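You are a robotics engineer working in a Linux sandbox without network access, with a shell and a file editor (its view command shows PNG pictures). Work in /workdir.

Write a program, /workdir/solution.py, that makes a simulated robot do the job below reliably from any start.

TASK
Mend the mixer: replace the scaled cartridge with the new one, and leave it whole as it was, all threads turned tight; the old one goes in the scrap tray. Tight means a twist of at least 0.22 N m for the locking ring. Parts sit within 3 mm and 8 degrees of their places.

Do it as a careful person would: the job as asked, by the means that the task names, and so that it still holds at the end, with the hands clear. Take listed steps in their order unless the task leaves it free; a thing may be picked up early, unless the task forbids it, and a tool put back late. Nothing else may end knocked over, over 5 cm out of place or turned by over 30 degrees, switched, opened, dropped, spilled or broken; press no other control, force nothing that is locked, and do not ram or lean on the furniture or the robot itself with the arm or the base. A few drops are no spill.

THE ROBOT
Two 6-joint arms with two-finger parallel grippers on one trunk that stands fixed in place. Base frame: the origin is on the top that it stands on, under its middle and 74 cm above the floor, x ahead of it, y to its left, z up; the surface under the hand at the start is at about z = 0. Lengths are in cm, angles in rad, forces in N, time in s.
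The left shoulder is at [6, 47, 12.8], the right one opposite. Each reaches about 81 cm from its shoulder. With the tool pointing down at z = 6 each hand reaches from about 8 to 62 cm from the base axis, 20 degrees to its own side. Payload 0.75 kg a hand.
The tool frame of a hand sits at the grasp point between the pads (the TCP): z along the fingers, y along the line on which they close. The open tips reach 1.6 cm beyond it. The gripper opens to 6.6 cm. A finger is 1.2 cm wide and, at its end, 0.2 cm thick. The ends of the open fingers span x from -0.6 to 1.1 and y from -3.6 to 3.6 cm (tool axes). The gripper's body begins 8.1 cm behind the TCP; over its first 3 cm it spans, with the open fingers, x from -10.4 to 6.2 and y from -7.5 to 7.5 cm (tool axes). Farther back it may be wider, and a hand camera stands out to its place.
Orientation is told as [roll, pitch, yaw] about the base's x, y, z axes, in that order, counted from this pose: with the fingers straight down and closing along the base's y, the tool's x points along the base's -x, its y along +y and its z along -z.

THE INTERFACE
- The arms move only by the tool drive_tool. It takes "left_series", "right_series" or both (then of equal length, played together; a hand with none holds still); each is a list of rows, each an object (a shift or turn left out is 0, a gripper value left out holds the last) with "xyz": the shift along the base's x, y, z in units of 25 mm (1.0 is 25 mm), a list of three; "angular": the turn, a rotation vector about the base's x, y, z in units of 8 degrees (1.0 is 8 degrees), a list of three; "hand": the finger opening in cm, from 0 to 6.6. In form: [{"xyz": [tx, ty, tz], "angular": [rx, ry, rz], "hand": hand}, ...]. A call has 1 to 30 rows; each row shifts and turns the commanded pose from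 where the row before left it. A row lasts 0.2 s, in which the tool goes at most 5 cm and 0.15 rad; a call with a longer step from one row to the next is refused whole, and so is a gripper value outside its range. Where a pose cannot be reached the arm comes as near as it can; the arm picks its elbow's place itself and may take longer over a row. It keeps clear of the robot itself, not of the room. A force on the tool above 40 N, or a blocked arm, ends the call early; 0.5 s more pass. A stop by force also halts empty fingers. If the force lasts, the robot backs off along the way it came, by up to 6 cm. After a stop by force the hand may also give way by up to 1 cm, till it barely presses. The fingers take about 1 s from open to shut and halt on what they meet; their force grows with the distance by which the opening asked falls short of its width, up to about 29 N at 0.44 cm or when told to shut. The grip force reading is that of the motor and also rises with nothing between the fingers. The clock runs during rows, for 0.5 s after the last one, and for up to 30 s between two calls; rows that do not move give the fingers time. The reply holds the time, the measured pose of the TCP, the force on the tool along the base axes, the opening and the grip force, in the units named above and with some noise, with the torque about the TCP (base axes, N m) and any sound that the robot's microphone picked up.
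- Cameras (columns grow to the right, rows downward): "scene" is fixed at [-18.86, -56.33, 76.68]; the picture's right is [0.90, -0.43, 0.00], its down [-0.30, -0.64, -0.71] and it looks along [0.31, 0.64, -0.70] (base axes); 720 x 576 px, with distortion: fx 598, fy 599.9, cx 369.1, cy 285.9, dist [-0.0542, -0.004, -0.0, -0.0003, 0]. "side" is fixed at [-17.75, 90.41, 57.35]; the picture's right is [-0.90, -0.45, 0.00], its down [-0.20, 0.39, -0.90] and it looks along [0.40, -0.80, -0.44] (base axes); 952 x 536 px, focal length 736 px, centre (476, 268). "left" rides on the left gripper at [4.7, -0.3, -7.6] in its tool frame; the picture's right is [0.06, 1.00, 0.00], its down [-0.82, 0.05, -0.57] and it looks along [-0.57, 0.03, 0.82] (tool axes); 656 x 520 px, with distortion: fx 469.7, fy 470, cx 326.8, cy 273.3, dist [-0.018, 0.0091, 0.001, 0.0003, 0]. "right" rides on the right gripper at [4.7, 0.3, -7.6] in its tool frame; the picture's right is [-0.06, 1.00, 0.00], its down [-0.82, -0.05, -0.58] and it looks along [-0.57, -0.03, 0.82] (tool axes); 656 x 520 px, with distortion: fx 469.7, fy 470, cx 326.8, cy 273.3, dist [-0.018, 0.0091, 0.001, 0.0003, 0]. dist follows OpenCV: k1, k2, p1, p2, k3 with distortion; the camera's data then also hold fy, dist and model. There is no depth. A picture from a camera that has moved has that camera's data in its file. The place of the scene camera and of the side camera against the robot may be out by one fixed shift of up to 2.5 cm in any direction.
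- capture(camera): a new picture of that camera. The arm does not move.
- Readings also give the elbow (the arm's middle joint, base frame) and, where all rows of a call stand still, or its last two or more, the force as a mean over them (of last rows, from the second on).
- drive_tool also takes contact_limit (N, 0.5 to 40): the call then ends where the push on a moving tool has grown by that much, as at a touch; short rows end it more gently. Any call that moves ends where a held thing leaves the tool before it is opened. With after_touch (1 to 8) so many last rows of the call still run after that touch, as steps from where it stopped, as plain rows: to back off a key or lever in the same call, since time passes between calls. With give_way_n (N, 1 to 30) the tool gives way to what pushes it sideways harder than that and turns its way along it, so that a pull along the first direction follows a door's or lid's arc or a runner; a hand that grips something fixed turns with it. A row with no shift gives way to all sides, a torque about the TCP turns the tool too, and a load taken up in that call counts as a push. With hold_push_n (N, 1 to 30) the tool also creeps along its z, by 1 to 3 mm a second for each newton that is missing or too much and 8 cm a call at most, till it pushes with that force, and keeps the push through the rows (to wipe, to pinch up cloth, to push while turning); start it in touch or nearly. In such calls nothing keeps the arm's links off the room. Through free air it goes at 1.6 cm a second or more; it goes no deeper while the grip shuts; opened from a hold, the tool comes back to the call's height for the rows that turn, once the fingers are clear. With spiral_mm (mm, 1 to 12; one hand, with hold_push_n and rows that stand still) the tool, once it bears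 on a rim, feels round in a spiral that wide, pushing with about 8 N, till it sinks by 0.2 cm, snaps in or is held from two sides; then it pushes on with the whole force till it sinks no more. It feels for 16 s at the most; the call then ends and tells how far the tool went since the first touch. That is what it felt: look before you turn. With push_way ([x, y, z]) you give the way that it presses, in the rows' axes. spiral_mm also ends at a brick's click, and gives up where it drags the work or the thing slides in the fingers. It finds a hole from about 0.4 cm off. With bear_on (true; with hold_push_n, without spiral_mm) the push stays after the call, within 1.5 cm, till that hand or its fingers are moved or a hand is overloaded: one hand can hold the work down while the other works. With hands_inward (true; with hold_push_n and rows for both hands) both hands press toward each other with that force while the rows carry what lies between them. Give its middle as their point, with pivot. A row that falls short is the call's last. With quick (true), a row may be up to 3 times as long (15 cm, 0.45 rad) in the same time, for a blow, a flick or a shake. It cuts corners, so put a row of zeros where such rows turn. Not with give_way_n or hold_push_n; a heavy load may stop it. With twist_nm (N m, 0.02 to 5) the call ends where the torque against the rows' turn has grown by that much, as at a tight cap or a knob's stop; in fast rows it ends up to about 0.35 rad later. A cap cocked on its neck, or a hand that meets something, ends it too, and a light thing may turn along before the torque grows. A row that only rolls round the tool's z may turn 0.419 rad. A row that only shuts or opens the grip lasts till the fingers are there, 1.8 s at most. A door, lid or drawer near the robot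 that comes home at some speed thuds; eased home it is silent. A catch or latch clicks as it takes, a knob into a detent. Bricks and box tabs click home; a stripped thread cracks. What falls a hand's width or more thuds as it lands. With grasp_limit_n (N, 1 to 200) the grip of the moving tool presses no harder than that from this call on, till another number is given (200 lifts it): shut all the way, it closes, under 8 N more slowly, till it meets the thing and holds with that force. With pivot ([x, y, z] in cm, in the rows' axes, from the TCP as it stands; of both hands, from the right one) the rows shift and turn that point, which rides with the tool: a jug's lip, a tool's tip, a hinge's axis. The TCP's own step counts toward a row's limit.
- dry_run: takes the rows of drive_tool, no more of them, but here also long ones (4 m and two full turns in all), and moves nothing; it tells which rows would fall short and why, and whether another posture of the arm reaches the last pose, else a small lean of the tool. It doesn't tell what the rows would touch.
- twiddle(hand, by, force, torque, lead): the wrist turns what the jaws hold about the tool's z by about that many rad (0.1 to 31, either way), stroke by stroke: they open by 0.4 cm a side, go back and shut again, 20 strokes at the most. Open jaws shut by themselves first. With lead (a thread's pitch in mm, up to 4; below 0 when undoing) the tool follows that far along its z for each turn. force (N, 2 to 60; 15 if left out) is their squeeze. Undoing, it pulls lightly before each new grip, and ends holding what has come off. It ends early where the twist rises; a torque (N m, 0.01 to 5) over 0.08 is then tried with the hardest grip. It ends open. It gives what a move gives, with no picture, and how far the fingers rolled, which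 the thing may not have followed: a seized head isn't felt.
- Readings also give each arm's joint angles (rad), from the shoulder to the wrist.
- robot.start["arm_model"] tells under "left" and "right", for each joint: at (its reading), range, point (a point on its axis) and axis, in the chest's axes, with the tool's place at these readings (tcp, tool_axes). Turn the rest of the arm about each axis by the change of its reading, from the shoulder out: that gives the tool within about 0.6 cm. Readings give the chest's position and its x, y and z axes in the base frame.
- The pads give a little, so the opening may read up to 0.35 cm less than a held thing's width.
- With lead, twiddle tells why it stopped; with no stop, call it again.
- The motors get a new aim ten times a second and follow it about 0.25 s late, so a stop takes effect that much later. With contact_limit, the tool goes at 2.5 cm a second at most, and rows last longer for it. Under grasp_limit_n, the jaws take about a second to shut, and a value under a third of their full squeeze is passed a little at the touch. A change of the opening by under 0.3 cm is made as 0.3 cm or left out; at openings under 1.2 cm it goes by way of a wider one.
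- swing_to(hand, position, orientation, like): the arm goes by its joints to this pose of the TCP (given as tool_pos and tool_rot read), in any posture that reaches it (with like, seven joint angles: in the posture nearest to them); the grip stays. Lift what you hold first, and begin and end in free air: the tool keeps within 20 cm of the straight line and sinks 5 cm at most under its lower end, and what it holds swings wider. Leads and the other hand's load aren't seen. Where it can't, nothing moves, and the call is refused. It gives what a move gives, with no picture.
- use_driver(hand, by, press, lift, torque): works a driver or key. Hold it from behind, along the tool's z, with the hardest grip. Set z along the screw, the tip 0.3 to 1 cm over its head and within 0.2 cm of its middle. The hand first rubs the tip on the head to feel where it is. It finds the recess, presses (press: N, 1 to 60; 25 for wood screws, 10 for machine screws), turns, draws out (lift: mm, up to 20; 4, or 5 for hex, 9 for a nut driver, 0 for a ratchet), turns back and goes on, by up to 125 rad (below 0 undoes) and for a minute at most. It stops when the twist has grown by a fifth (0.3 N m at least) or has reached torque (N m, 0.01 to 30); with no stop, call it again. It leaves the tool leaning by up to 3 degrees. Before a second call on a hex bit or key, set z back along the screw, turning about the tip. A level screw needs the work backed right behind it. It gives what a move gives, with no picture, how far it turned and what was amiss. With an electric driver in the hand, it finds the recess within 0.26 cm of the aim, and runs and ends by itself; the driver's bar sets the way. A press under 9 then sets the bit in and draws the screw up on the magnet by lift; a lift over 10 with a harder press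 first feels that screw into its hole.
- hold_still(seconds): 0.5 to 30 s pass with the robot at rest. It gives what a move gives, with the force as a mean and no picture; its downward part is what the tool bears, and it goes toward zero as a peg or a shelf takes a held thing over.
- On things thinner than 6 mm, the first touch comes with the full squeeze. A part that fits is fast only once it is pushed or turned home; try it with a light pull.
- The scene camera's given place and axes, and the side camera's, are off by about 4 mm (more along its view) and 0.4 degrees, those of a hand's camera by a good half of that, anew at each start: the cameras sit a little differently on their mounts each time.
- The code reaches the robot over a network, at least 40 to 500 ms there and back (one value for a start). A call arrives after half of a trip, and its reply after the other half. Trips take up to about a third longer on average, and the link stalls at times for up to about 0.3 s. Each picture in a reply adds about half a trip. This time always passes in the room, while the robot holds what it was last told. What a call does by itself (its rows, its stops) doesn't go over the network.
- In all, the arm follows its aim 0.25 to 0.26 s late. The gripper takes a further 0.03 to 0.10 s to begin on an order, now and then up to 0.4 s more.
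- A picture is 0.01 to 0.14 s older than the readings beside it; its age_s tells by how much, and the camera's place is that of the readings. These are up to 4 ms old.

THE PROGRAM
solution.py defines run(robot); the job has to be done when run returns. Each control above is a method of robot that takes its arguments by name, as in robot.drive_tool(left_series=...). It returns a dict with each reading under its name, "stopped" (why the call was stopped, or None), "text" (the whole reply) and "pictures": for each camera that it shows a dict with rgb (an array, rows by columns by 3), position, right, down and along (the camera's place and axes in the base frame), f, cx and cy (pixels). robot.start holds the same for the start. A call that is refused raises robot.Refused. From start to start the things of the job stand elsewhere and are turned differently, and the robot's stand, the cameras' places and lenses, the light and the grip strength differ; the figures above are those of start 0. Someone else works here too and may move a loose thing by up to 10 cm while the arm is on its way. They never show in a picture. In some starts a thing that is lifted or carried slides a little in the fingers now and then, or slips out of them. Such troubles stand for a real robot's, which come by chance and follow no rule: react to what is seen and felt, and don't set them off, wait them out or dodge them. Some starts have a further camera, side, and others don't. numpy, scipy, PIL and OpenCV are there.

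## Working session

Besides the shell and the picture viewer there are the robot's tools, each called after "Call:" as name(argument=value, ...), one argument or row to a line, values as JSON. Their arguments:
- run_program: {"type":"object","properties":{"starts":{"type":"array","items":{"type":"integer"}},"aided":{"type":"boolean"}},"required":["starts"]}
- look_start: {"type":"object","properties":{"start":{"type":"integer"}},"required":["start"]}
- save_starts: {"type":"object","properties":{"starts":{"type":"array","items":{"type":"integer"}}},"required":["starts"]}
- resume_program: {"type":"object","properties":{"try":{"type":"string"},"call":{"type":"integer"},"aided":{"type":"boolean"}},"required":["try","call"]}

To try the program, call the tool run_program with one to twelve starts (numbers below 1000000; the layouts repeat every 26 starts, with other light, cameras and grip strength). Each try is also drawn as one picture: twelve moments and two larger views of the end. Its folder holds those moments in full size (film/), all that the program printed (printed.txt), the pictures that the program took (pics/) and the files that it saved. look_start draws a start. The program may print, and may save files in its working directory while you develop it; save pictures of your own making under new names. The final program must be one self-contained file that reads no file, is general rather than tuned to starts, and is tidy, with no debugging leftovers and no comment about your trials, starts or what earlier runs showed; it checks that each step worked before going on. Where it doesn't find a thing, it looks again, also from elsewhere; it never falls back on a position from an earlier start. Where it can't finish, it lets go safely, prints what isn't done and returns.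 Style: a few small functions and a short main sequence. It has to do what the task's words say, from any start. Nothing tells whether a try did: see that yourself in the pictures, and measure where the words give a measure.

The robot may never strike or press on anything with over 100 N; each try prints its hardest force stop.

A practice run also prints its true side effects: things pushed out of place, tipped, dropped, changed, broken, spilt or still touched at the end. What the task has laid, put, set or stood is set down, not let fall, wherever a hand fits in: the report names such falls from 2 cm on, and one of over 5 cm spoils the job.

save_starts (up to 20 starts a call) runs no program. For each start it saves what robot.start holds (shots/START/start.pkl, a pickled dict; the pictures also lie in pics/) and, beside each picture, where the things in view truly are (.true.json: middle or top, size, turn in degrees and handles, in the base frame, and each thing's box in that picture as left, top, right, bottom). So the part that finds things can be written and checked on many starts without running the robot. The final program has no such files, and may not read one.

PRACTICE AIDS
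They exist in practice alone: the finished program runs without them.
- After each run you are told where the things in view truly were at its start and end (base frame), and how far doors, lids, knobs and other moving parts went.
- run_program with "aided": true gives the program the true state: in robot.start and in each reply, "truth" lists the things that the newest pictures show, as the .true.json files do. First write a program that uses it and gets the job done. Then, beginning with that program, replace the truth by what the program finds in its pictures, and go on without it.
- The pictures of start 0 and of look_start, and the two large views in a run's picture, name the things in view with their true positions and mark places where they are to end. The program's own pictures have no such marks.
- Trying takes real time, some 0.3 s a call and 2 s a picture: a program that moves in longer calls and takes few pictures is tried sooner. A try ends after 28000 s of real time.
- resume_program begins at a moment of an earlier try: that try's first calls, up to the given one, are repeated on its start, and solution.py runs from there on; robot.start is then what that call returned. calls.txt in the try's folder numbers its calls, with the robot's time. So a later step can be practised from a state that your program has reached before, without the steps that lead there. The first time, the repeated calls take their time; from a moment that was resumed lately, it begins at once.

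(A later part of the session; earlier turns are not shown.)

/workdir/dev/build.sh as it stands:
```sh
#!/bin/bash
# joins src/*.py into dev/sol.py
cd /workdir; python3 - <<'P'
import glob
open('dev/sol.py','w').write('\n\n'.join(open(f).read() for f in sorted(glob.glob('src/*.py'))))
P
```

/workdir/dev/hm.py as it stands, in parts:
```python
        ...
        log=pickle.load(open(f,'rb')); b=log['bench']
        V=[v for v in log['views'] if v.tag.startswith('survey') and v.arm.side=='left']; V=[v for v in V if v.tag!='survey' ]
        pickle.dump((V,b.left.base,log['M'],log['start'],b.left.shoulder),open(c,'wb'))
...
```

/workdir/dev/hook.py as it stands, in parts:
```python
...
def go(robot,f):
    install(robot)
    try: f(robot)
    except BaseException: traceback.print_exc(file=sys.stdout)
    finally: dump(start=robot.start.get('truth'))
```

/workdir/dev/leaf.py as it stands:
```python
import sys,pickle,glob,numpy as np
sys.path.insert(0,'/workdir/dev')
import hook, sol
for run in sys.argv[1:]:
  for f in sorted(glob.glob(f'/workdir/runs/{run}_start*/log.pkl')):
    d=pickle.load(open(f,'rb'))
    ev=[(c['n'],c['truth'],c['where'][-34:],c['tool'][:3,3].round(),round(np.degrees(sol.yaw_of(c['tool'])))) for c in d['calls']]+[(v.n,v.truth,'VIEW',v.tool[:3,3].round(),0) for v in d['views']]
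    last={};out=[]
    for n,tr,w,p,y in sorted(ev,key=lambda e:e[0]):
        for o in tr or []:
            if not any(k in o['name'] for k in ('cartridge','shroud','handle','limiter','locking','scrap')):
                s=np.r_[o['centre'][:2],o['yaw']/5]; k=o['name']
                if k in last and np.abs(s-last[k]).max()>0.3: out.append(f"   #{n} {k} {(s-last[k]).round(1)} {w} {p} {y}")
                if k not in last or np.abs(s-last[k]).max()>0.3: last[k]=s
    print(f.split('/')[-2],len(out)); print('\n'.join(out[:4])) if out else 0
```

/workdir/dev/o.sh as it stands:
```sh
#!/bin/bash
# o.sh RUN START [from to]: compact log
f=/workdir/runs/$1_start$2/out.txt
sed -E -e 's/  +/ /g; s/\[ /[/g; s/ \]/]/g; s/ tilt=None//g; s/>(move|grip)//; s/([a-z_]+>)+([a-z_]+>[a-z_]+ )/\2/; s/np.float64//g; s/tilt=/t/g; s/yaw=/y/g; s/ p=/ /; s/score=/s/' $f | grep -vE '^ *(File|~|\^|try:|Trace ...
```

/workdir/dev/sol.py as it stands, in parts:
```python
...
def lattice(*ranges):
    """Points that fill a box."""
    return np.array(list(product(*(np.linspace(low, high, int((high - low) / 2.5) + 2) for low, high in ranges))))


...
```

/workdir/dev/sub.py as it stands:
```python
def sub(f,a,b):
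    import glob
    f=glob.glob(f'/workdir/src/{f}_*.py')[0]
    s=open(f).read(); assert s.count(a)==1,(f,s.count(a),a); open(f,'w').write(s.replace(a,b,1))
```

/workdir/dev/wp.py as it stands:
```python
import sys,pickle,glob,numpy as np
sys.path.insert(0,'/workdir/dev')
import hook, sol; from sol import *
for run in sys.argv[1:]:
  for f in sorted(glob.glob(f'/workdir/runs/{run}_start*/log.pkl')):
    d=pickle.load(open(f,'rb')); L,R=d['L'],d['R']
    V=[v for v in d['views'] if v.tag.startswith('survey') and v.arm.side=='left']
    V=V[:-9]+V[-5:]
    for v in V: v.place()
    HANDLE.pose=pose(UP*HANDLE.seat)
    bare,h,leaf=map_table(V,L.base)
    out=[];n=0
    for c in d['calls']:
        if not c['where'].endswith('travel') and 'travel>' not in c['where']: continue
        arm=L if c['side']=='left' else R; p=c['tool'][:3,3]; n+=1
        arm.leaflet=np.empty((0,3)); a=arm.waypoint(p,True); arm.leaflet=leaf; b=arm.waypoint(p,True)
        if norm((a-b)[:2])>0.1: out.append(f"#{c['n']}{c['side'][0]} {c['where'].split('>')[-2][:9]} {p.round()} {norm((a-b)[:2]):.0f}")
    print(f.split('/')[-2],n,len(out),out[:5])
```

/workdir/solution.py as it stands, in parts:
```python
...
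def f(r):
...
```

Call:
run_program(
  starts=[134,36,23,107,115,132],
  aided=true,
)

```text
start 134: the program ran to its end; ended at 364 s after 111 calls; force stops 1, the hardest at 42 N; side effects: none; picture: runs/044_start134/film.png
truly, at the start (base frame, cm): new cartridge middle [21.3, -1.1, 3.3], turned -79.0 degrees; mixer shroud middle [16.0, 12.0, 13.0], turned -90.0 degrees; mixer handle middle [13.0, 12.0, 16.5], turned -90.0 degrees; scrap top [20.0, -23.0, 0.4], turned -94.0 degrees; mixer leaflet middle [48.2, 40.4, 13.3], turned -94.0 degrees; notebook middle [47.0, -36.0, 0.7], turned -82.0 degrees; scrap tray middle [20.0, -23.0, 1.4], turned -94.0 degrees
truly, at the end (base frame, cm): new cartridge middle [21.3, -1.1, 3.3], turned -79.0 degrees; mixer shroud middle [16.0, 12.0, 13.0], turned -90.0 degrees; mixer handle middle [13.0, 12.0, 16.5], turned -90.0 degrees; scrap top [20.0, -23.0, 0.4], turned -94.0 degrees; scrap tray middle [20.0, -23.0, 1.4], turned -94.0 degrees; notebook middle [47.0, -36.0, 0.7], turned -82.0 degrees

start 36: the program ran to its end; ended at 206 s after 79 calls; force stops 0; side effects: none; picture: runs/044_start36/film.png
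truly, at the start (base frame, cm): new cartridge middle [8.8, -7.7, 3.3], turned -23.0 degrees; mixer shroud middle [16.0, 7.0, 13.0], turned -90.0 degrees; mixer handle middle [13.0, 7.0, 16.5], turned -90.0 degrees; scrap top [20.0, -28.0, 0.4], turned -94.0 degrees; scrap tray middle [20.0, -28.0, 1.4], turned -94.0 degrees; mixer leaflet middle [32.4, 43.0, 13.3], turned -108.0 degrees; marker pen middle [49.0, -26.0, 0.9], turned -15.0 degrees
truly, at the end (base frame, cm): new cartridge middle [8.8, -7.7, 3.3], turned -23.0 degrees; mixer shroud middle [16.0, 7.0, 13.0], turned -90.0 degrees; mixer handle middle [13.0, 7.0, 16.5], turned -90.0 degrees; scrap top [20.0, -28.0, 0.4], turned -94.0 degrees; scrap tray middle [20.0, -28.0, 1.4], turned -94.0 degrees; mixer leaflet middle [32.4, 45.4, 13.3], turned -108.0 degrees; notebook middle [47.0, -41.0, 0.7], turned -82.0 degrees; marker pen middle [49.0, -26.0, 0.9], turned -15.0 degrees

start 23: the program ran to its end; ended at 285 s after 97 calls; force stops 0; side effects: none; picture: runs/044_start23/film.png
truly, at the start (base frame, cm): new cartridge middle [19.2, -5.5, 3.3], turned 49.0 degrees; mixer shroud middle [16.0, 12.0, 13.0], turned -90.0 degrees; mixer handle middle [13.0, 12.0, 16.5], turned -90.0 degrees; scrap top [20.0, -23.0, 0.4], turned -94.0 degrees; mixer leaflet middle [32.8, 37.2, 13.3], turned -87.0 degrees; notebook middle [47.0, -36.0, 0.7], turned -82.0 degrees; scrap tray middle [20.0, -23.0, 1.4], turned -94.0 degrees
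truly, at the end (base frame, cm): new cartridge middle [19.2, -5.5, 3.3], turned 49.0 degrees; mixer shroud middle [16.0, 12.0, 13.0], turned -90.0 degrees; mixer handle middle [13.0, 12.0, 16.5], turned -90.0 degrees; scrap top [20.0, -23.0, 0.4], turned -94.0 degrees; mixer leaflet middle [33.3, 37.0, 13.3], turned -86.0 degrees; scrap tray middle [20.0, -23.0, 1.4], turned -94.0 degrees; notebook middle [47.0, -36.0, 0.7], turned -82.0 degrees

start 107: the program ran to its end; ended at 335 s after 111 calls; force stops 0; side effects: none; picture: runs/044_start107/film.png
truly, at the start (base frame, cm): new cartridge middle [21.6, 2.6, 3.3], turned -23.0 degrees; mixer shroud middle [16.0, 12.0, 13.0], turned -90.0 degrees; mixer handle middle [13.0, 12.0, 16.5], turned -90.0 degrees; scrap top [20.0, -23.0, 0.4], turned -94.0 degrees; mixer leaflet middle [33.6, 51.7, 13.3], turned -73.0 degrees; notebook middle [47.0, -36.0, 0.7], turned -82.0 degrees; scrap tray middle [20.0, -23.0, 1.4], turned -94.0 degrees
truly, at the end (base frame, cm): new cartridge middle [21.6, 2.6, 3.3], turned -23.0 degrees; mixer shroud middle [16.0, 12.0, 13.0], turned -90.0 degrees; mixer handle middle [13.0, 12.0, 16.5], turned -90.0 degrees; scrap top [20.0, -23.0, 0.4], turned -94.0 degrees; scrap tray middle [20.0, -23.0, 1.4], turned -94.0 degrees; mixer leaflet middle [33.6, 51.7, 13.3], turned -73.0 degrees; notebook middle [47.0, -36.0, 0.7], turned -82.0 degrees

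start 115: the program ran to its end; ended at 263 s after 91 calls; force stops 0; side effects: none; picture: runs/044_start115/film.png
truly, at the start (base frame, cm): new cartridge middle [8.6, -4.1, 3.3], turned -19.0 degrees; mixer shroud middle [16.0, 12.0, 13.0], turned -90.0 degrees; mixer handle middle [13.0, 12.0, 16.5], turned -90.0 degrees; scrap top [14.3, -13.7, 0.4], turned 3.0 degrees; mixer leaflet middle [36.8, 30.1, 13.3], turned -82.0 degrees; notebook middle [47.0, -36.0, 0.7], turned -82.0 degrees
truly, at the end (base frame, cm): new cartridge middle [8.6, -4.1, 3.3], turned -19.0 degrees; mixer shroud middle [16.0, 12.0, 13.0], turned -90.0 degrees; mixer handle middle [13.0, 12.0, 16.5], turned -90.0 degrees; scrap top [14.3, -13.7, 0.4], turned 3.0 degrees; mixer leaflet middle [36.8, 30.1, 13.3], turned -82.0 degrees; scrap tray middle [14.3, -13.7, 1.4], turned 3.0 degrees; notebook middle [47.0, -36.0, 0.7], turned -82.0 degrees

start 132: the program ran to its end; ended at 433 s after 118 calls; force stops 0; side effects: none; picture: runs/044_start132/film.png
truly, at the start (base frame, cm): new cartridge middle [3.5, -13.3, 3.3], turned -155.0 degrees; mixer shroud middle [16.0, 12.0, 13.0], turned -90.0 degrees; mixer handle middle [13.0, 12.0, 16.5], turned -90.0 degrees; scrap top [20.0, -23.0, 0.4], turned -94.0 degrees; mixer leaflet middle [36.4, 51.8, 13.3], turned -85.0 degrees; notebook middle [47.0, -36.0, 0.7], turned -82.0 degrees; scrap tray middle [20.0, -23.0, 1.4], turned -94.0 degrees
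truly, at the end (base frame, cm): new cartridge middle [3.5, -13.3, 3.3], turned -155.0 degrees; mixer shroud middle [16.0, 12.0, 13.0], turned -90.0 degrees; mixer handle middle [13.0, 12.0, 16.5], turned -90.0 degrees; scrap top [20.0, -23.0, 0.4], turned -94.0 degrees; scrap tray middle [20.0, -23.0, 1.4], turned -94.0 degrees; mixer leaflet middle [36.6, 51.7, 13.3], turned -84.0 degrees; notebook middle [47.0, -36.0, 0.7], turned -82.0 degrees; marker pen middle [49.0, -21.0, 0.9], turned -15.0 degrees
```

```bash
cd /workdir && sed -i 's/>0.3/>0.15/g' dev/leaf.py && python3 dev/leaf.py 044; grep -h "Trouble\|stopped'" runs/044_*/out.txt | cut -c1-260; W=200 dev/o.sh 044 36 40 80 | grep -v "VIEW\| locate"; python3 dev/hm.py 044
```

```text
044_start107 0
044_start115 0
044_start132 1
   #104 mixer leaflet [ 0.2 -0.1  0.2] f>travel [22. 12. 22.] -95
044_start134 13
   #55 mixer leaflet [-5.3  2.9 -2.4] f>travel [32. -1. 12.] 108
   #76 mixer leaflet [ 1.4 -0.5  0.6] f>travel [19.  9. 15.] -42
   #77 mixer leaflet [-2.8  7.  -1.2] f>travel [19.  7. 15.] 49
   #79 mixer leaflet [-0.2  0.1 -0.2] f>travel [21.  7. 15.] 61
044_start23 1
   #87 mixer leaflet [ 0.4 -0.1  0.2] f>travel [20. -3. 15.] 88
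044_start36 2
   #61 mixer leaflet [0.3 1.5 0.2] f>travel [ 4. 16. 15.] 27
   #68 mixer leaflet [-0.3  0.9 -0.2] f>travel [12. 13. 25.] -1
#110 l 359 f>travel p=[23.88 25.9  19.71] tilt=[ 3.7 -0.3] yaw=16 F=[-3.8  1.7 -0.2] Tz=-0.18 w=6.59 {'stopped': 'stopped in row 21 (left hand): the force on the tool passed its limit at 42 N (the readings are from after the stop); the commanded pose is now th
Trouble the left arm was held up on its way
#40 r 64 survey>views_from [-1.85 -9.74 26.58] t[-0.3 -2.1] y80 F=[-0.4 -0.6 -4.4] Tz=-0.09 w=6.59 
#42 r 66 survey>views_from [1.23 -5.86 20.56] t[0.5 1.8] y105 F=[-0.4 2.1 3.9] Tz=-0.11 w=6.59 
#44 r 67 survey>views_from [8.85 -10.62 24.36] t[-1.9 -0.9] y129 F=[-0.6 -2.8 -4.2] Tz=-0.11 w=6.59 
#46 r 69 survey>views_from [0.07 -6.42 23.61] t[0.2 2.] y91 F=[1.5 -0.5 3.4] Tz=0.13 w=6.59 
 calibrate None [-0.18 0.07 0.1 1.76 1.23 -3.04] [0. 0. 0.09 0. 0. -0. -15.6 -7.16 -0.01]
#48 r 75 park>travel [-0.19 -36.36 30.09] t[0. -0.3] y91 F=[0.6 4.4 4.8] Tz=-0.15 w=6.59 
NOTE spot [32. -1. 0.]
NOTE spot [26. -6. 0.]
NOTE spot [34. -12. 0.]
NOTE spot [4. 17.5 0.]
#53 l 113 f>travel [3.81 17.45 25.2] t[0.4 -0.1] y152 F=[-0.4 -0.6 3.2] Tz=0.11 w=6.59 
#54 l 117 f>travel [4.04 17.51 25.05] t[-0.1 -0.] y-109 F=[-0.5 0.5 1.9] Tz=-0.09 w=6.59 
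#55 l 121 f>travel [4.1 17.55 24.96] t[0.1 0.2] y-8 F=[0.2 0.6 0.7] Tz=-0.1 w=6.59 
#56 l 125 f>travel [3.98 17.48 24.94] t[-0.3 0.1] y91 F=[0.5 1.5 0.6] Tz=-0.08 w=6.59 
#57 l 131 f>travel [2.77 18.9 14.96] t[0.1 0.] y-58 F=[3.4 -5.5 1.8] Tz=0.08 w=6.59 
#58 l 135 f>travel [2.4 16.56 14.83] t[-0.2 0.6] y33 F=[2.8 -5.8 0.2] Tz=-0.14 w=6.59 
#59 l 142 f>travel [5.39 16.68 15.17] t[-0.1 -0.7] y-152 F=[3.2 -5.4 0.4] Tz=0.09 w=6.59 
#60 l 142 f>travel [6.06 18.57 15.21] t[0. -0.8] y-149 F=[4.2 -6.4 0.9] Tz=0.04 w=6.59 
#61 l 149 f>travel [3.92 15.6 14.86] t[0.2 1.] y27 F=[4.2 -5.1 0.9] Tz=-0.17 w=6.59 
#62 l 152 f>travel [3.64 15.69 14.77] t[-0.3 0.9] y79 F=[4.3 -5.3 1.] Tz=-0.16 w=6.59 
NOTE spot [4. 27.5 0.]
NOTE spot [12. 13.5 0.]
#65 l 160 f>travel [8.43 14.69 23.86] t[0.6 -0.5] y-92 F=[-5.3 5.3 -3.7] Tz=0.11 w=6.59 
#66 l 164 f>travel [11.63 13.7 24.91] t[0.2 -0.4] y161 F=[-3.8 3.5 -4.5] Tz=0.12 w=6.59 
#67 l 169 f>travel [12.09 13.5 25.08] t[0.6 -0.1] y-101 F=[-2. 1.9 -1.6] Tz=-0.04 w=6.59 
#68 l 173 f>travel [12.05 13.41 25.05] t[-0. 0.4] y-1 F=[0.7 -0.8 1.] Tz=-0.07 w=6.59 
#69 l 177 f>travel [12.18 13.48 25.05] t[-0.5 -0.1] y99 F=[2.8 -4.7 3.7] Tz=-0.11 w=6.59 
#70 l 179 f>travel [12.11 11.41 15.46] t[0.4 -0.6] y87 F=[-0.7 -1.6 3.3] Tz=0.05 w=6.59 
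NOTE spot [18. 12.5 0.]
#72 l 186 f>travel [13.18 9.86 24.13] t[-0. 0.4] y-83 F=[-5.3 6.3 -4.] Tz=0.12 w=6.59 
#73 l 188 f>travel [17.74 12.72 24.35] t[-0. 0.4] y-94 F=[-6.9 5.9 -4.8] Tz=0.08 w=6.59 
#74 l 195 f>travel [13.76 9.65 24.93] t[-0.8 0.4] y89 F=[-4.4 5.7 -5.2] Tz=-0.12 w=6.59 
#75 l 196 f>travel [18.1 12.86 24.92] t[-0.5 -0.] y104 F=[-6.4 5.1 -4.2] Tz=0.0 w=6.59 
NOTE spot [9. 35.5 0.]
#78 l 204 park>travel [2.64 21.1 29.68] t[0.9 -0.9] y-67 F=[2. -4.6 3.8] Tz=0.12 w=6.59 
#79 l 206 park>travel [0.66 22.2 30.29] t[1. -1.3] y-91 F=[2.5 -3.6 4.8] Tz=0.14 w=6.59 
END real 185 calls 79Traceback (most recent call last):
  File "/workdir/dev/hm.py", line 14, in <module>
    bare,h,_=map_table(V,base)
             ~~~~~~~~~^^^^^^^^
  File "/workdir/dev/sol.py", line 774, in map_table
    usual = np.ma.median(np.ma.median(features, 0)[(np.hypot(x, y) < 28) & (ahead > 0)], 0)
                         ~~~~~~~~~~~~~~~~~~~~~~~~~^^^^^^^^^^^^^^^^^^^^^^^^^^^^^^^^^^^^^
    dout = self.data[indx]
           ~~~~~~~~~^^^^^^
IndexError: too many indices for array: array is 0-dimensional, but 2 were indexed
```

View /workdir/out/a.png

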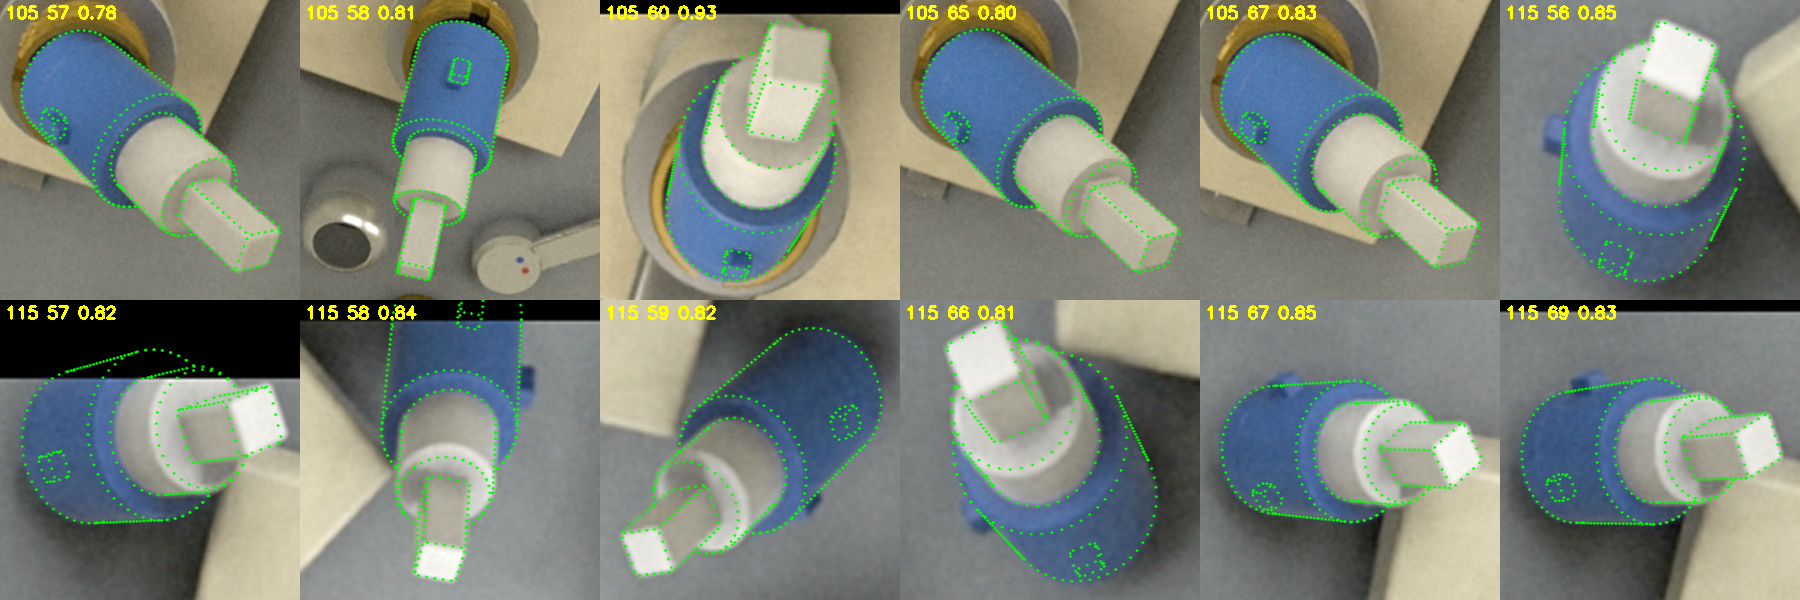

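```bash
cd /workdir && sed -i "s/v.tag.startswith('survey')/'survey' in v.tag/; s/v.tag!='survey' /not v.tag.endswith('survey')/" dev/hm.py && rm -f out/hm_044*; python3 dev/hm.py 044 && cp out/a.png out/hm.png; python3 - <<'EOF'
import cv2,glob,numpy as np
fs=sorted(glob.glob('/workdir/runs/044_start134/film/*.png'))
print([f.split('/')[-1] for f in fs])
a=cv2.imread('/workdir/start0/pics/000_side.png'); b=cv2.imread(fs[0]); c=cv2.imread(fs[4])
print(a.shape,b.shape)
h=536
r=lambda i:cv2.resize(i,(int(i.shape[1]*h/i.shape[0]),h))
cv2.imwrite('/workdir/out/b.png',np.hstack([r(a),r(b)]))
EOF
```

```text
044_start107 18 [33.6, 51.7] -73.0 diff pct [1.2 3.5 5.6 6.3]
044_start115 13 [36.8, 30.1] -82.0 diff pct [1.4 3.6 4.2 4.6]
044_start132 13 [36.4, 51.8] -85.0 diff pct [1.2 3.  3.5 3.9]
044_start134 13 [48.2, 40.4] -94.0 diff pct [-1.9  2.1  2.9  3.5]
044_start23 13 [32.8, 37.2] -87.0 diff pct [1.3 2.8 3.3 7.7]
044_start36 12 [32.4, 43.0] -108.0 diff pct [ 1.   2.   5.7 20.8]
['00_0s.png', '01_19s.png', '02_39s.png', '03_52s.png', '04_73s.png', '05_126s.png', '06_159s.png', '07_189s.png', '08_228s.png', '09_260s.png', '10_309s.png', '11_364s.png']
(536, 952, 3) (400, 640, 3)
```

View /workdir/out/hm.png

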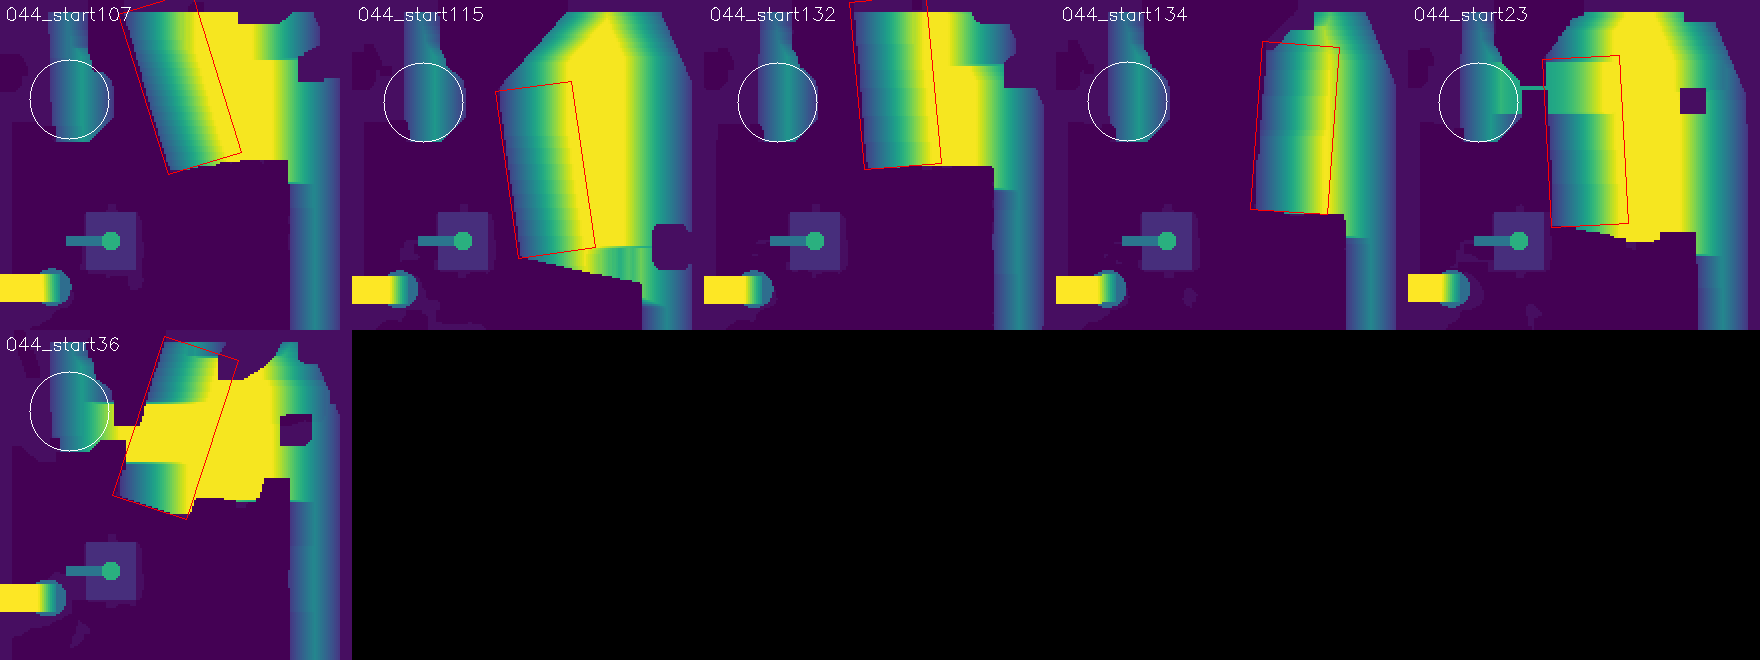

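View /workdir/out/b.png

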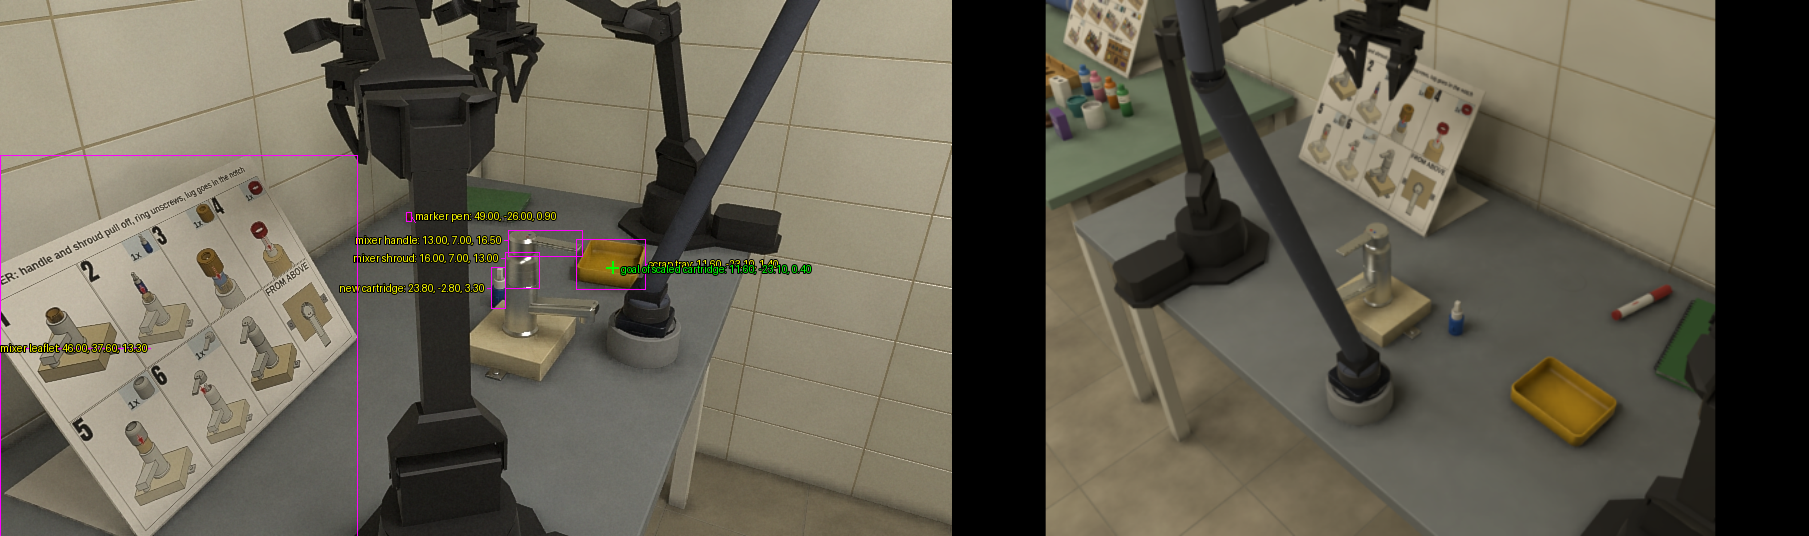

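```bash
cd /workdir && cat > /tmp/ed.py <<'EOF'
import sys; sys.path.insert(0,'/workdir/dev')
from sub import sub
sub('e','np.minimum(3 + 1.4 * depth, 27)','np.minimum(3 + 2 * depth, 27)')
sub('e','lattice((-10.4, -2), (-2, 2), (-13, -11))','lattice((-11, -2), (-2, 2), (-13, -11))')
sub('c','[-3.5, -2.5, 11], [0, 4.5, 11.5]','[-3.5, -2.5, 11], [0, 4.5, 12]')
EOF
python3 /tmp/ed.py && dev/build.sh && cp dev/sol.py solution_v7.py && python3 dev/wp.py 031 032 2>&1 | cut -c1-260 | grep -v " 0 \[\]"
```

```text
031_start29 144 3 ['#614l look_from [10. 22. 16.] 1', '#616l look_from [13. 15. 15.] 1', '#646l look_from [13. 15. 15.] 1']
031_start31 72 5 ['#463l reach_for [ 14. -12.   7.] 3', '#472l look_from [ 13. -11.  14.] 1', '#507r set_down [ 14. -12.   9.] 3', '#524l look_from [ 12. -10.  14.] 1', '#526l reach_for [ 13. -12.   7.] 1']
031_start38 57 2 ['#242l look_from [19.  4. 15.] 1', '#369l look_from [20.  5. 16.] 2']
032_start32 71 1 ['#576l look_from [27. 10. 23.] 3']
032_start36 57 4 ['#66l set_down [15.  3.  8.] 2', '#80l look_from [14.  4. 16.] 2', '#558l look_from [13.  5. 16.] 1', '#560l reach_for [15.  3.  6.] 1']
032_start42 55 4 ['#136l set_down [ 14. -12.   8.] 4', '#152l look_from [ 13. -10.  16.] 2', '#461l look_from [ 13. -10.  14.] 2', '#463l reach_for [ 14. -12.   7.] 4']
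032_start53 56 2 ['#234l set_down [22.  8.  8.] 1', '#397l reach_for [21.  9.  6.] 1']
```

Call:
run_program(
  starts=[134,36,23,107,115,132],
  aided=true,
)

```text
start 134: the program ran to its end; ended at 335 s after 105 calls; force stops 0; side effects: none; picture: runs/045_start134/film.png
truly, at the start (base frame, cm): new cartridge middle [21.3, -1.1, 3.3], turned -79.0 degrees; mixer shroud middle [16.0, 12.0, 13.0], turned -90.0 degrees; mixer handle middle [13.0, 12.0, 16.5], turned -90.0 degrees; scrap top [20.0, -23.0, 0.4], turned -94.0 degrees; mixer leaflet middle [48.2, 40.4, 13.3], turned -94.0 degrees; notebook middle [47.0, -36.0, 0.7], turned -82.0 degrees; scrap tray middle [20.0, -23.0, 1.4], turned -94.0 degrees
truly, at the end (base frame, cm): new cartridge middle [21.3, -1.1, 3.3], turned -79.0 degrees; mixer shroud middle [16.0, 12.0, 13.0], turned -90.0 degrees; mixer handle middle [13.0, 12.0, 16.5], turned -90.0 degrees; scrap top [20.0, -23.0, 0.4], turned -94.0 degrees; scrap tray middle [20.0, -23.0, 1.4], turned -94.0 degrees; mixer leaflet middle [48.2, 40.4, 13.3], turned -94.0 degrees; notebook middle [47.0, -36.0, 0.7], turned -82.0 degrees

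start 36: the program ran to its end; ended at 157 s after 67 calls; force stops 0; side effects: none; picture: runs/045_start36/film.png
truly, at the start (base frame, cm): new cartridge middle [8.8, -7.7, 3.3], turned -23.0 degrees; mixer shroud middle [16.0, 7.0, 13.0], turned -90.0 degrees; mixer handle middle [13.0, 7.0, 16.5], turned -90.0 degrees; scrap top [20.0, -28.0, 0.4], turned -94.0 degrees; scrap tray middle [20.0, -28.0, 1.4], turned -94.0 degrees; mixer leaflet middle [32.4, 43.0, 13.3], turned -108.0 degrees; marker pen middle [49.0, -26.0, 0.9], turned -15.0 degrees
truly, at the end (base frame, cm): new cartridge middle [8.8, -7.7, 3.3], turned -23.0 degrees; mixer shroud middle [16.0, 7.0, 13.0], turned -90.0 degrees; mixer handle middle [13.0, 7.0, 16.5], turned -90.0 degrees; scrap top [20.0, -28.0, 0.4], turned -94.0 degrees; scrap tray middle [20.0, -28.0, 1.4], turned -94.0 degrees; mixer leaflet middle [32.4, 43.1, 13.3], turned -108.0 degrees; notebook middle [47.0, -41.0, 0.7], turned -82.0 degrees; marker pen middle [49.0, -26.0, 0.9], turned -15.0 degrees

start 23: the program ran to its end; ended at 267 s after 93 calls; force stops 0; side effects: none; picture: runs/045_start23/film.png
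truly, at the start (base frame, cm): new cartridge middle [19.2, -5.5, 3.3], turned 49.0 degrees; mixer shroud middle [16.0, 12.0, 13.0], turned -90.0 degrees; mixer handle middle [13.0, 12.0, 16.5], turned -90.0 degrees; scrap top [20.0, -23.0, 0.4], turned -94.0 degrees; mixer leaflet middle [32.8, 37.2, 13.3], turned -87.0 degrees; notebook middle [47.0, -36.0, 0.7], turned -82.0 degrees; scrap tray middle [20.0, -23.0, 1.4], turned -94.0 degrees
truly, at the end (base frame, cm): new cartridge middle [19.2, -5.5, 3.3], turned 49.0 degrees; mixer shroud middle [16.0, 12.0, 13.0], turned -90.0 degrees; mixer handle middle [13.0, 12.0, 16.5], turned -90.0 degrees; scrap top [20.0, -23.0, 0.4], turned -94.0 degrees; mixer leaflet middle [32.8, 37.2, 13.3], turned -87.0 degrees; scrap tray middle [20.0, -23.0, 1.4], turned -94.0 degrees; notebook middle [47.0, -36.0, 0.7], turned -82.0 degrees

start 107: the program ran to its end; ended at 288 s after 100 calls; force stops 0; side effects: none; picture: runs/045_start107/film.png
truly, at the start (base frame, cm): new cartridge middle [21.6, 2.6, 3.3], turned -23.0 degrees; mixer shroud middle [16.0, 12.0, 13.0], turned -90.0 degrees; mixer handle middle [13.0, 12.0, 16.5], turned -90.0 degrees; scrap top [20.0, -23.0, 0.4], turned -94.0 degrees; mixer leaflet middle [33.6, 51.7, 13.3], turned -73.0 degrees; notebook middle [47.0, -36.0, 0.7], turned -82.0 degrees; scrap tray middle [20.0, -23.0, 1.4], turned -94.0 degrees
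truly, at the end (base frame, cm): new cartridge middle [21.6, 2.6, 3.3], turned -23.0 degrees; mixer shroud middle [16.0, 12.0, 13.0], turned -90.0 degrees; mixer handle middle [13.0, 12.0, 16.5], turned -90.0 degrees; scrap top [20.0, -23.0, 0.4], turned -94.0 degrees; scrap tray middle [20.0, -23.0, 1.4], turned -94.0 degrees; mixer leaflet middle [33.6, 51.7, 13.3], turned -73.0 degrees; notebook middle [47.0, -36.0, 0.7], turned -82.0 degrees

start 115: the program ran to its end; ended at 236 s after 85 calls; force stops 0; side effects: none; picture: runs/045_start115/film.png
truly, at the start (base frame, cm): new cartridge middle [8.6, -4.1, 3.3], turned -19.0 degrees; mixer shroud middle [16.0, 12.0, 13.0], turned -90.0 degrees; mixer handle middle [13.0, 12.0, 16.5], turned -90.0 degrees; scrap top [14.3, -13.7, 0.4], turned 3.0 degrees; mixer leaflet middle [36.8, 30.1, 13.3], turned -82.0 degrees; notebook middle [47.0, -36.0, 0.7], turned -82.0 degrees
truly, at the end (base frame, cm): new cartridge middle [8.6, -4.1, 3.3], turned -19.0 degrees; mixer shroud middle [16.0, 12.0, 13.0], turned -90.0 degrees; mixer handle middle [13.0, 12.0, 16.5], turned -90.0 degrees; scrap top [14.3, -13.7, 0.4], turned 3.0 degrees; mixer leaflet middle [36.8, 30.1, 13.3], turned -82.0 degrees; scrap tray middle [14.3, -13.7, 1.4], turned 3.0 degrees; notebook middle [47.0, -36.0, 0.7], turned -82.0 degrees

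start 132: the program ran to its end; ended at 407 s after 113 calls; force stops 0; side effects: none; picture: runs/045_start132/film.png
truly, at the start (base frame, cm): new cartridge middle [3.5, -13.3, 3.3], turned -155.0 degrees; mixer shroud middle [16.0, 12.0, 13.0], turned -90.0 degrees; mixer handle middle [13.0, 12.0, 16.5], turned -90.0 degrees; scrap top [20.0, -23.0, 0.4], turned -94.0 degrees; mixer leaflet middle [36.4, 51.8, 13.3], turned -85.0 degrees; notebook middle [47.0, -36.0, 0.7], turned -82.0 degrees; scrap tray middle [20.0, -23.0, 1.4], turned -94.0 degrees
truly, at the end (base frame, cm): new cartridge middle [3.5, -13.3, 3.3], turned -155.0 degrees; mixer shroud middle [16.0, 12.0, 13.0], turned -90.0 degrees; mixer handle middle [13.0, 12.0, 16.5], turned -90.0 degrees; scrap top [20.0, -23.0, 0.4], turned -94.0 degrees; scrap tray middle [20.0, -23.0, 1.4], turned -94.0 degrees; mixer leaflet middle [36.4, 51.8, 13.3], turned -85.0 degrees; notebook middle [47.0, -36.0, 0.7], turned -82.0 degrees
```

```bash
cd /workdir && python3 dev/hm.py 031 032 > /dev/null; python3 -c "
import cv2
a=cv2.imread('/workdir/out/a.png'); cv2.imwrite('/workdir/out/a.png',cv2.resize(a,None,fx=.8,fy=.8,interpolation=cv2.INTER_AREA))"
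```

```text
(no output)
```

View /workdir/out/a.png

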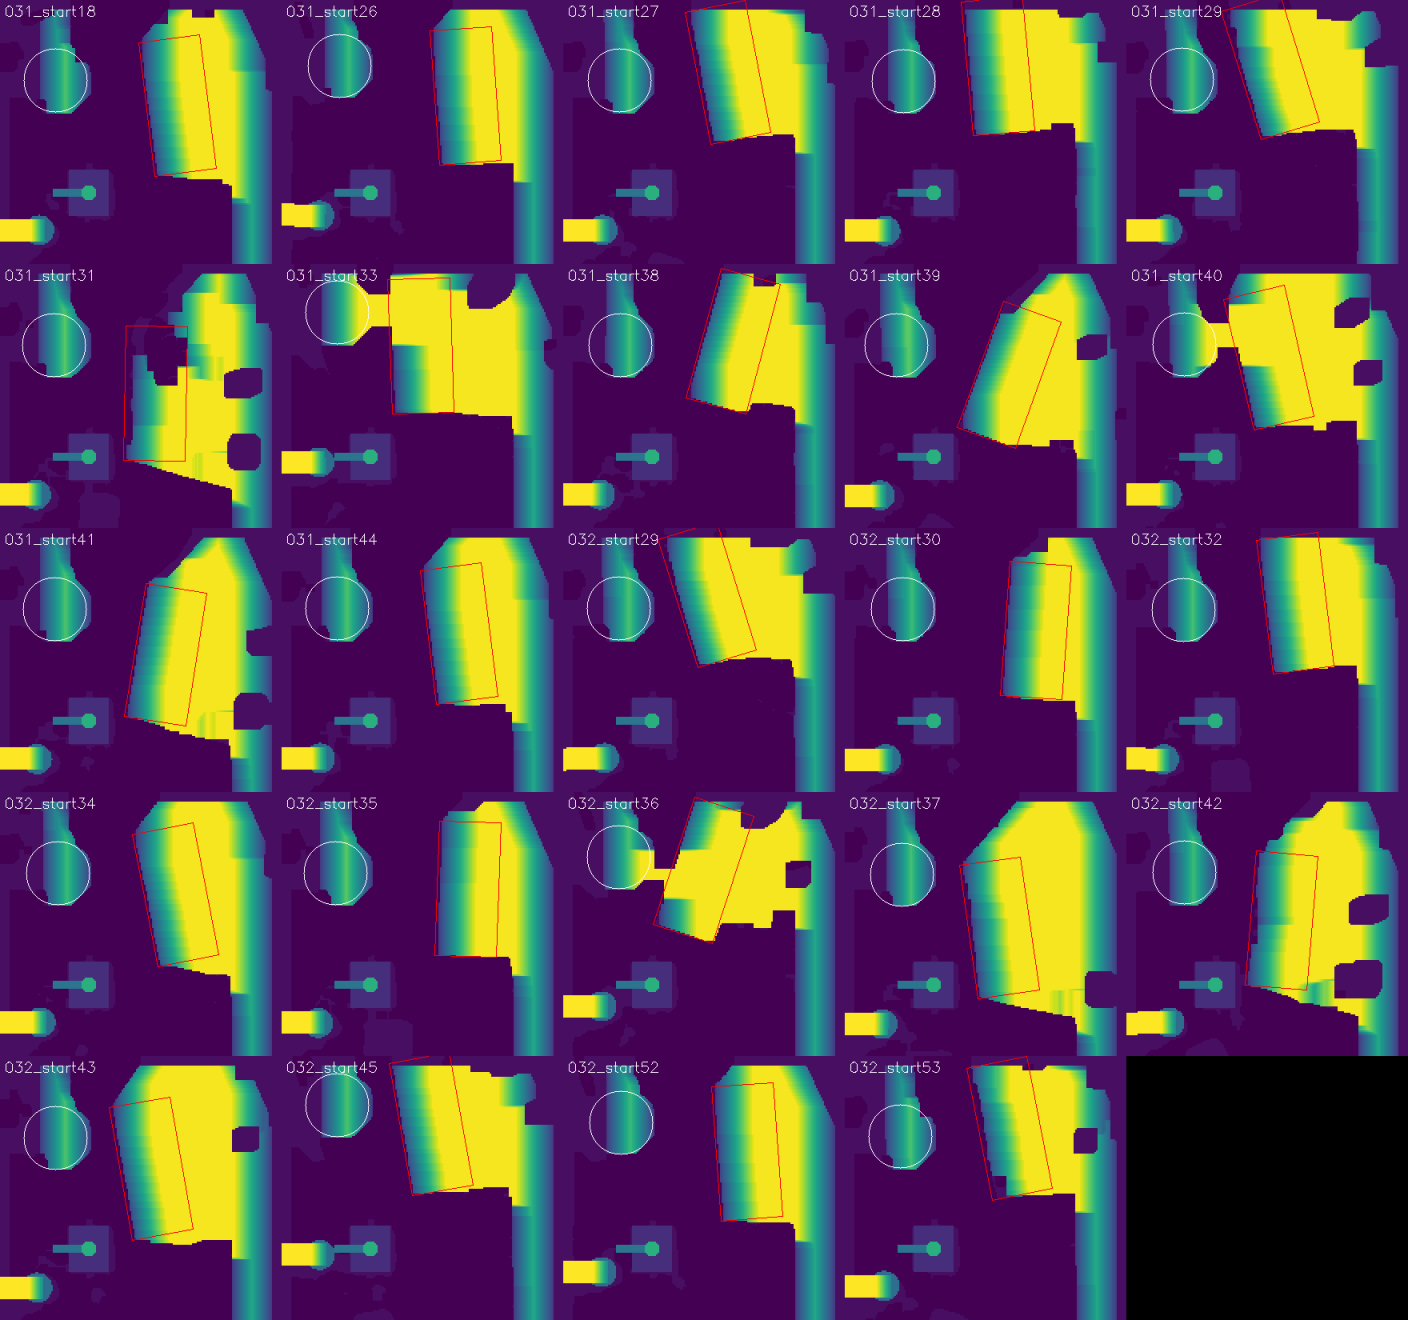

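```bash
cd /workdir && cat > solution.py <<'EOF'
import sys; sys.path.insert(0,'/workdir/dev')
import hook, sol
def run(robot): hook.go(robot, sol.run)
EOF
cat dev/chk.py
```

```text
import glob,re,sys
for f in sorted(sum((glob.glob(f'/workdir/runs/{r}_start*/out.txt') for r in sys.argv[1:]),[])):
    last={};fm=(0,'');tz=[];run=None;puts=0
    for l in open(f):
        if ' T: ' in l:
            for o in l.split(' T: ')[1].split('|'):
                m=re.match(r'\s*(\w+) \[([^\]]*)\] yaw=(-?\d+) tilt=(\w+)',o)
                if m: last[m.group(1)]=([float(x) for x in m.group(2).split()],int(m.group(3)),m.group(4))
        m=re.search(r' (\S+) p=.* F=\[([^\]]*)\] Tz=([-0-9.]+)',l)
        if m:
            F=[float(x) for x in m.group(2).split()]; n=sum(x*x for x in F)**.5
            if n>fm[0]: fm=(round(n),'>'.join(m.group(1).split('>')[-4:-1]))
            if 'tighten' in m.group(1): tz.append(float(m.group(3)))
            if 'screw_down>roll' in m.group(1) and run is None: run=float(m.group(3))
        if 'VIEW' in l and 'check_hold' in l: puts+=1
    print(f.split('/')[-2],'ring',last.get('ring'),'lim',last.get('limiter'),'net',round(max(tz)-run,2) if tz else None,'puts',puts,'Fmax',fm)
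```

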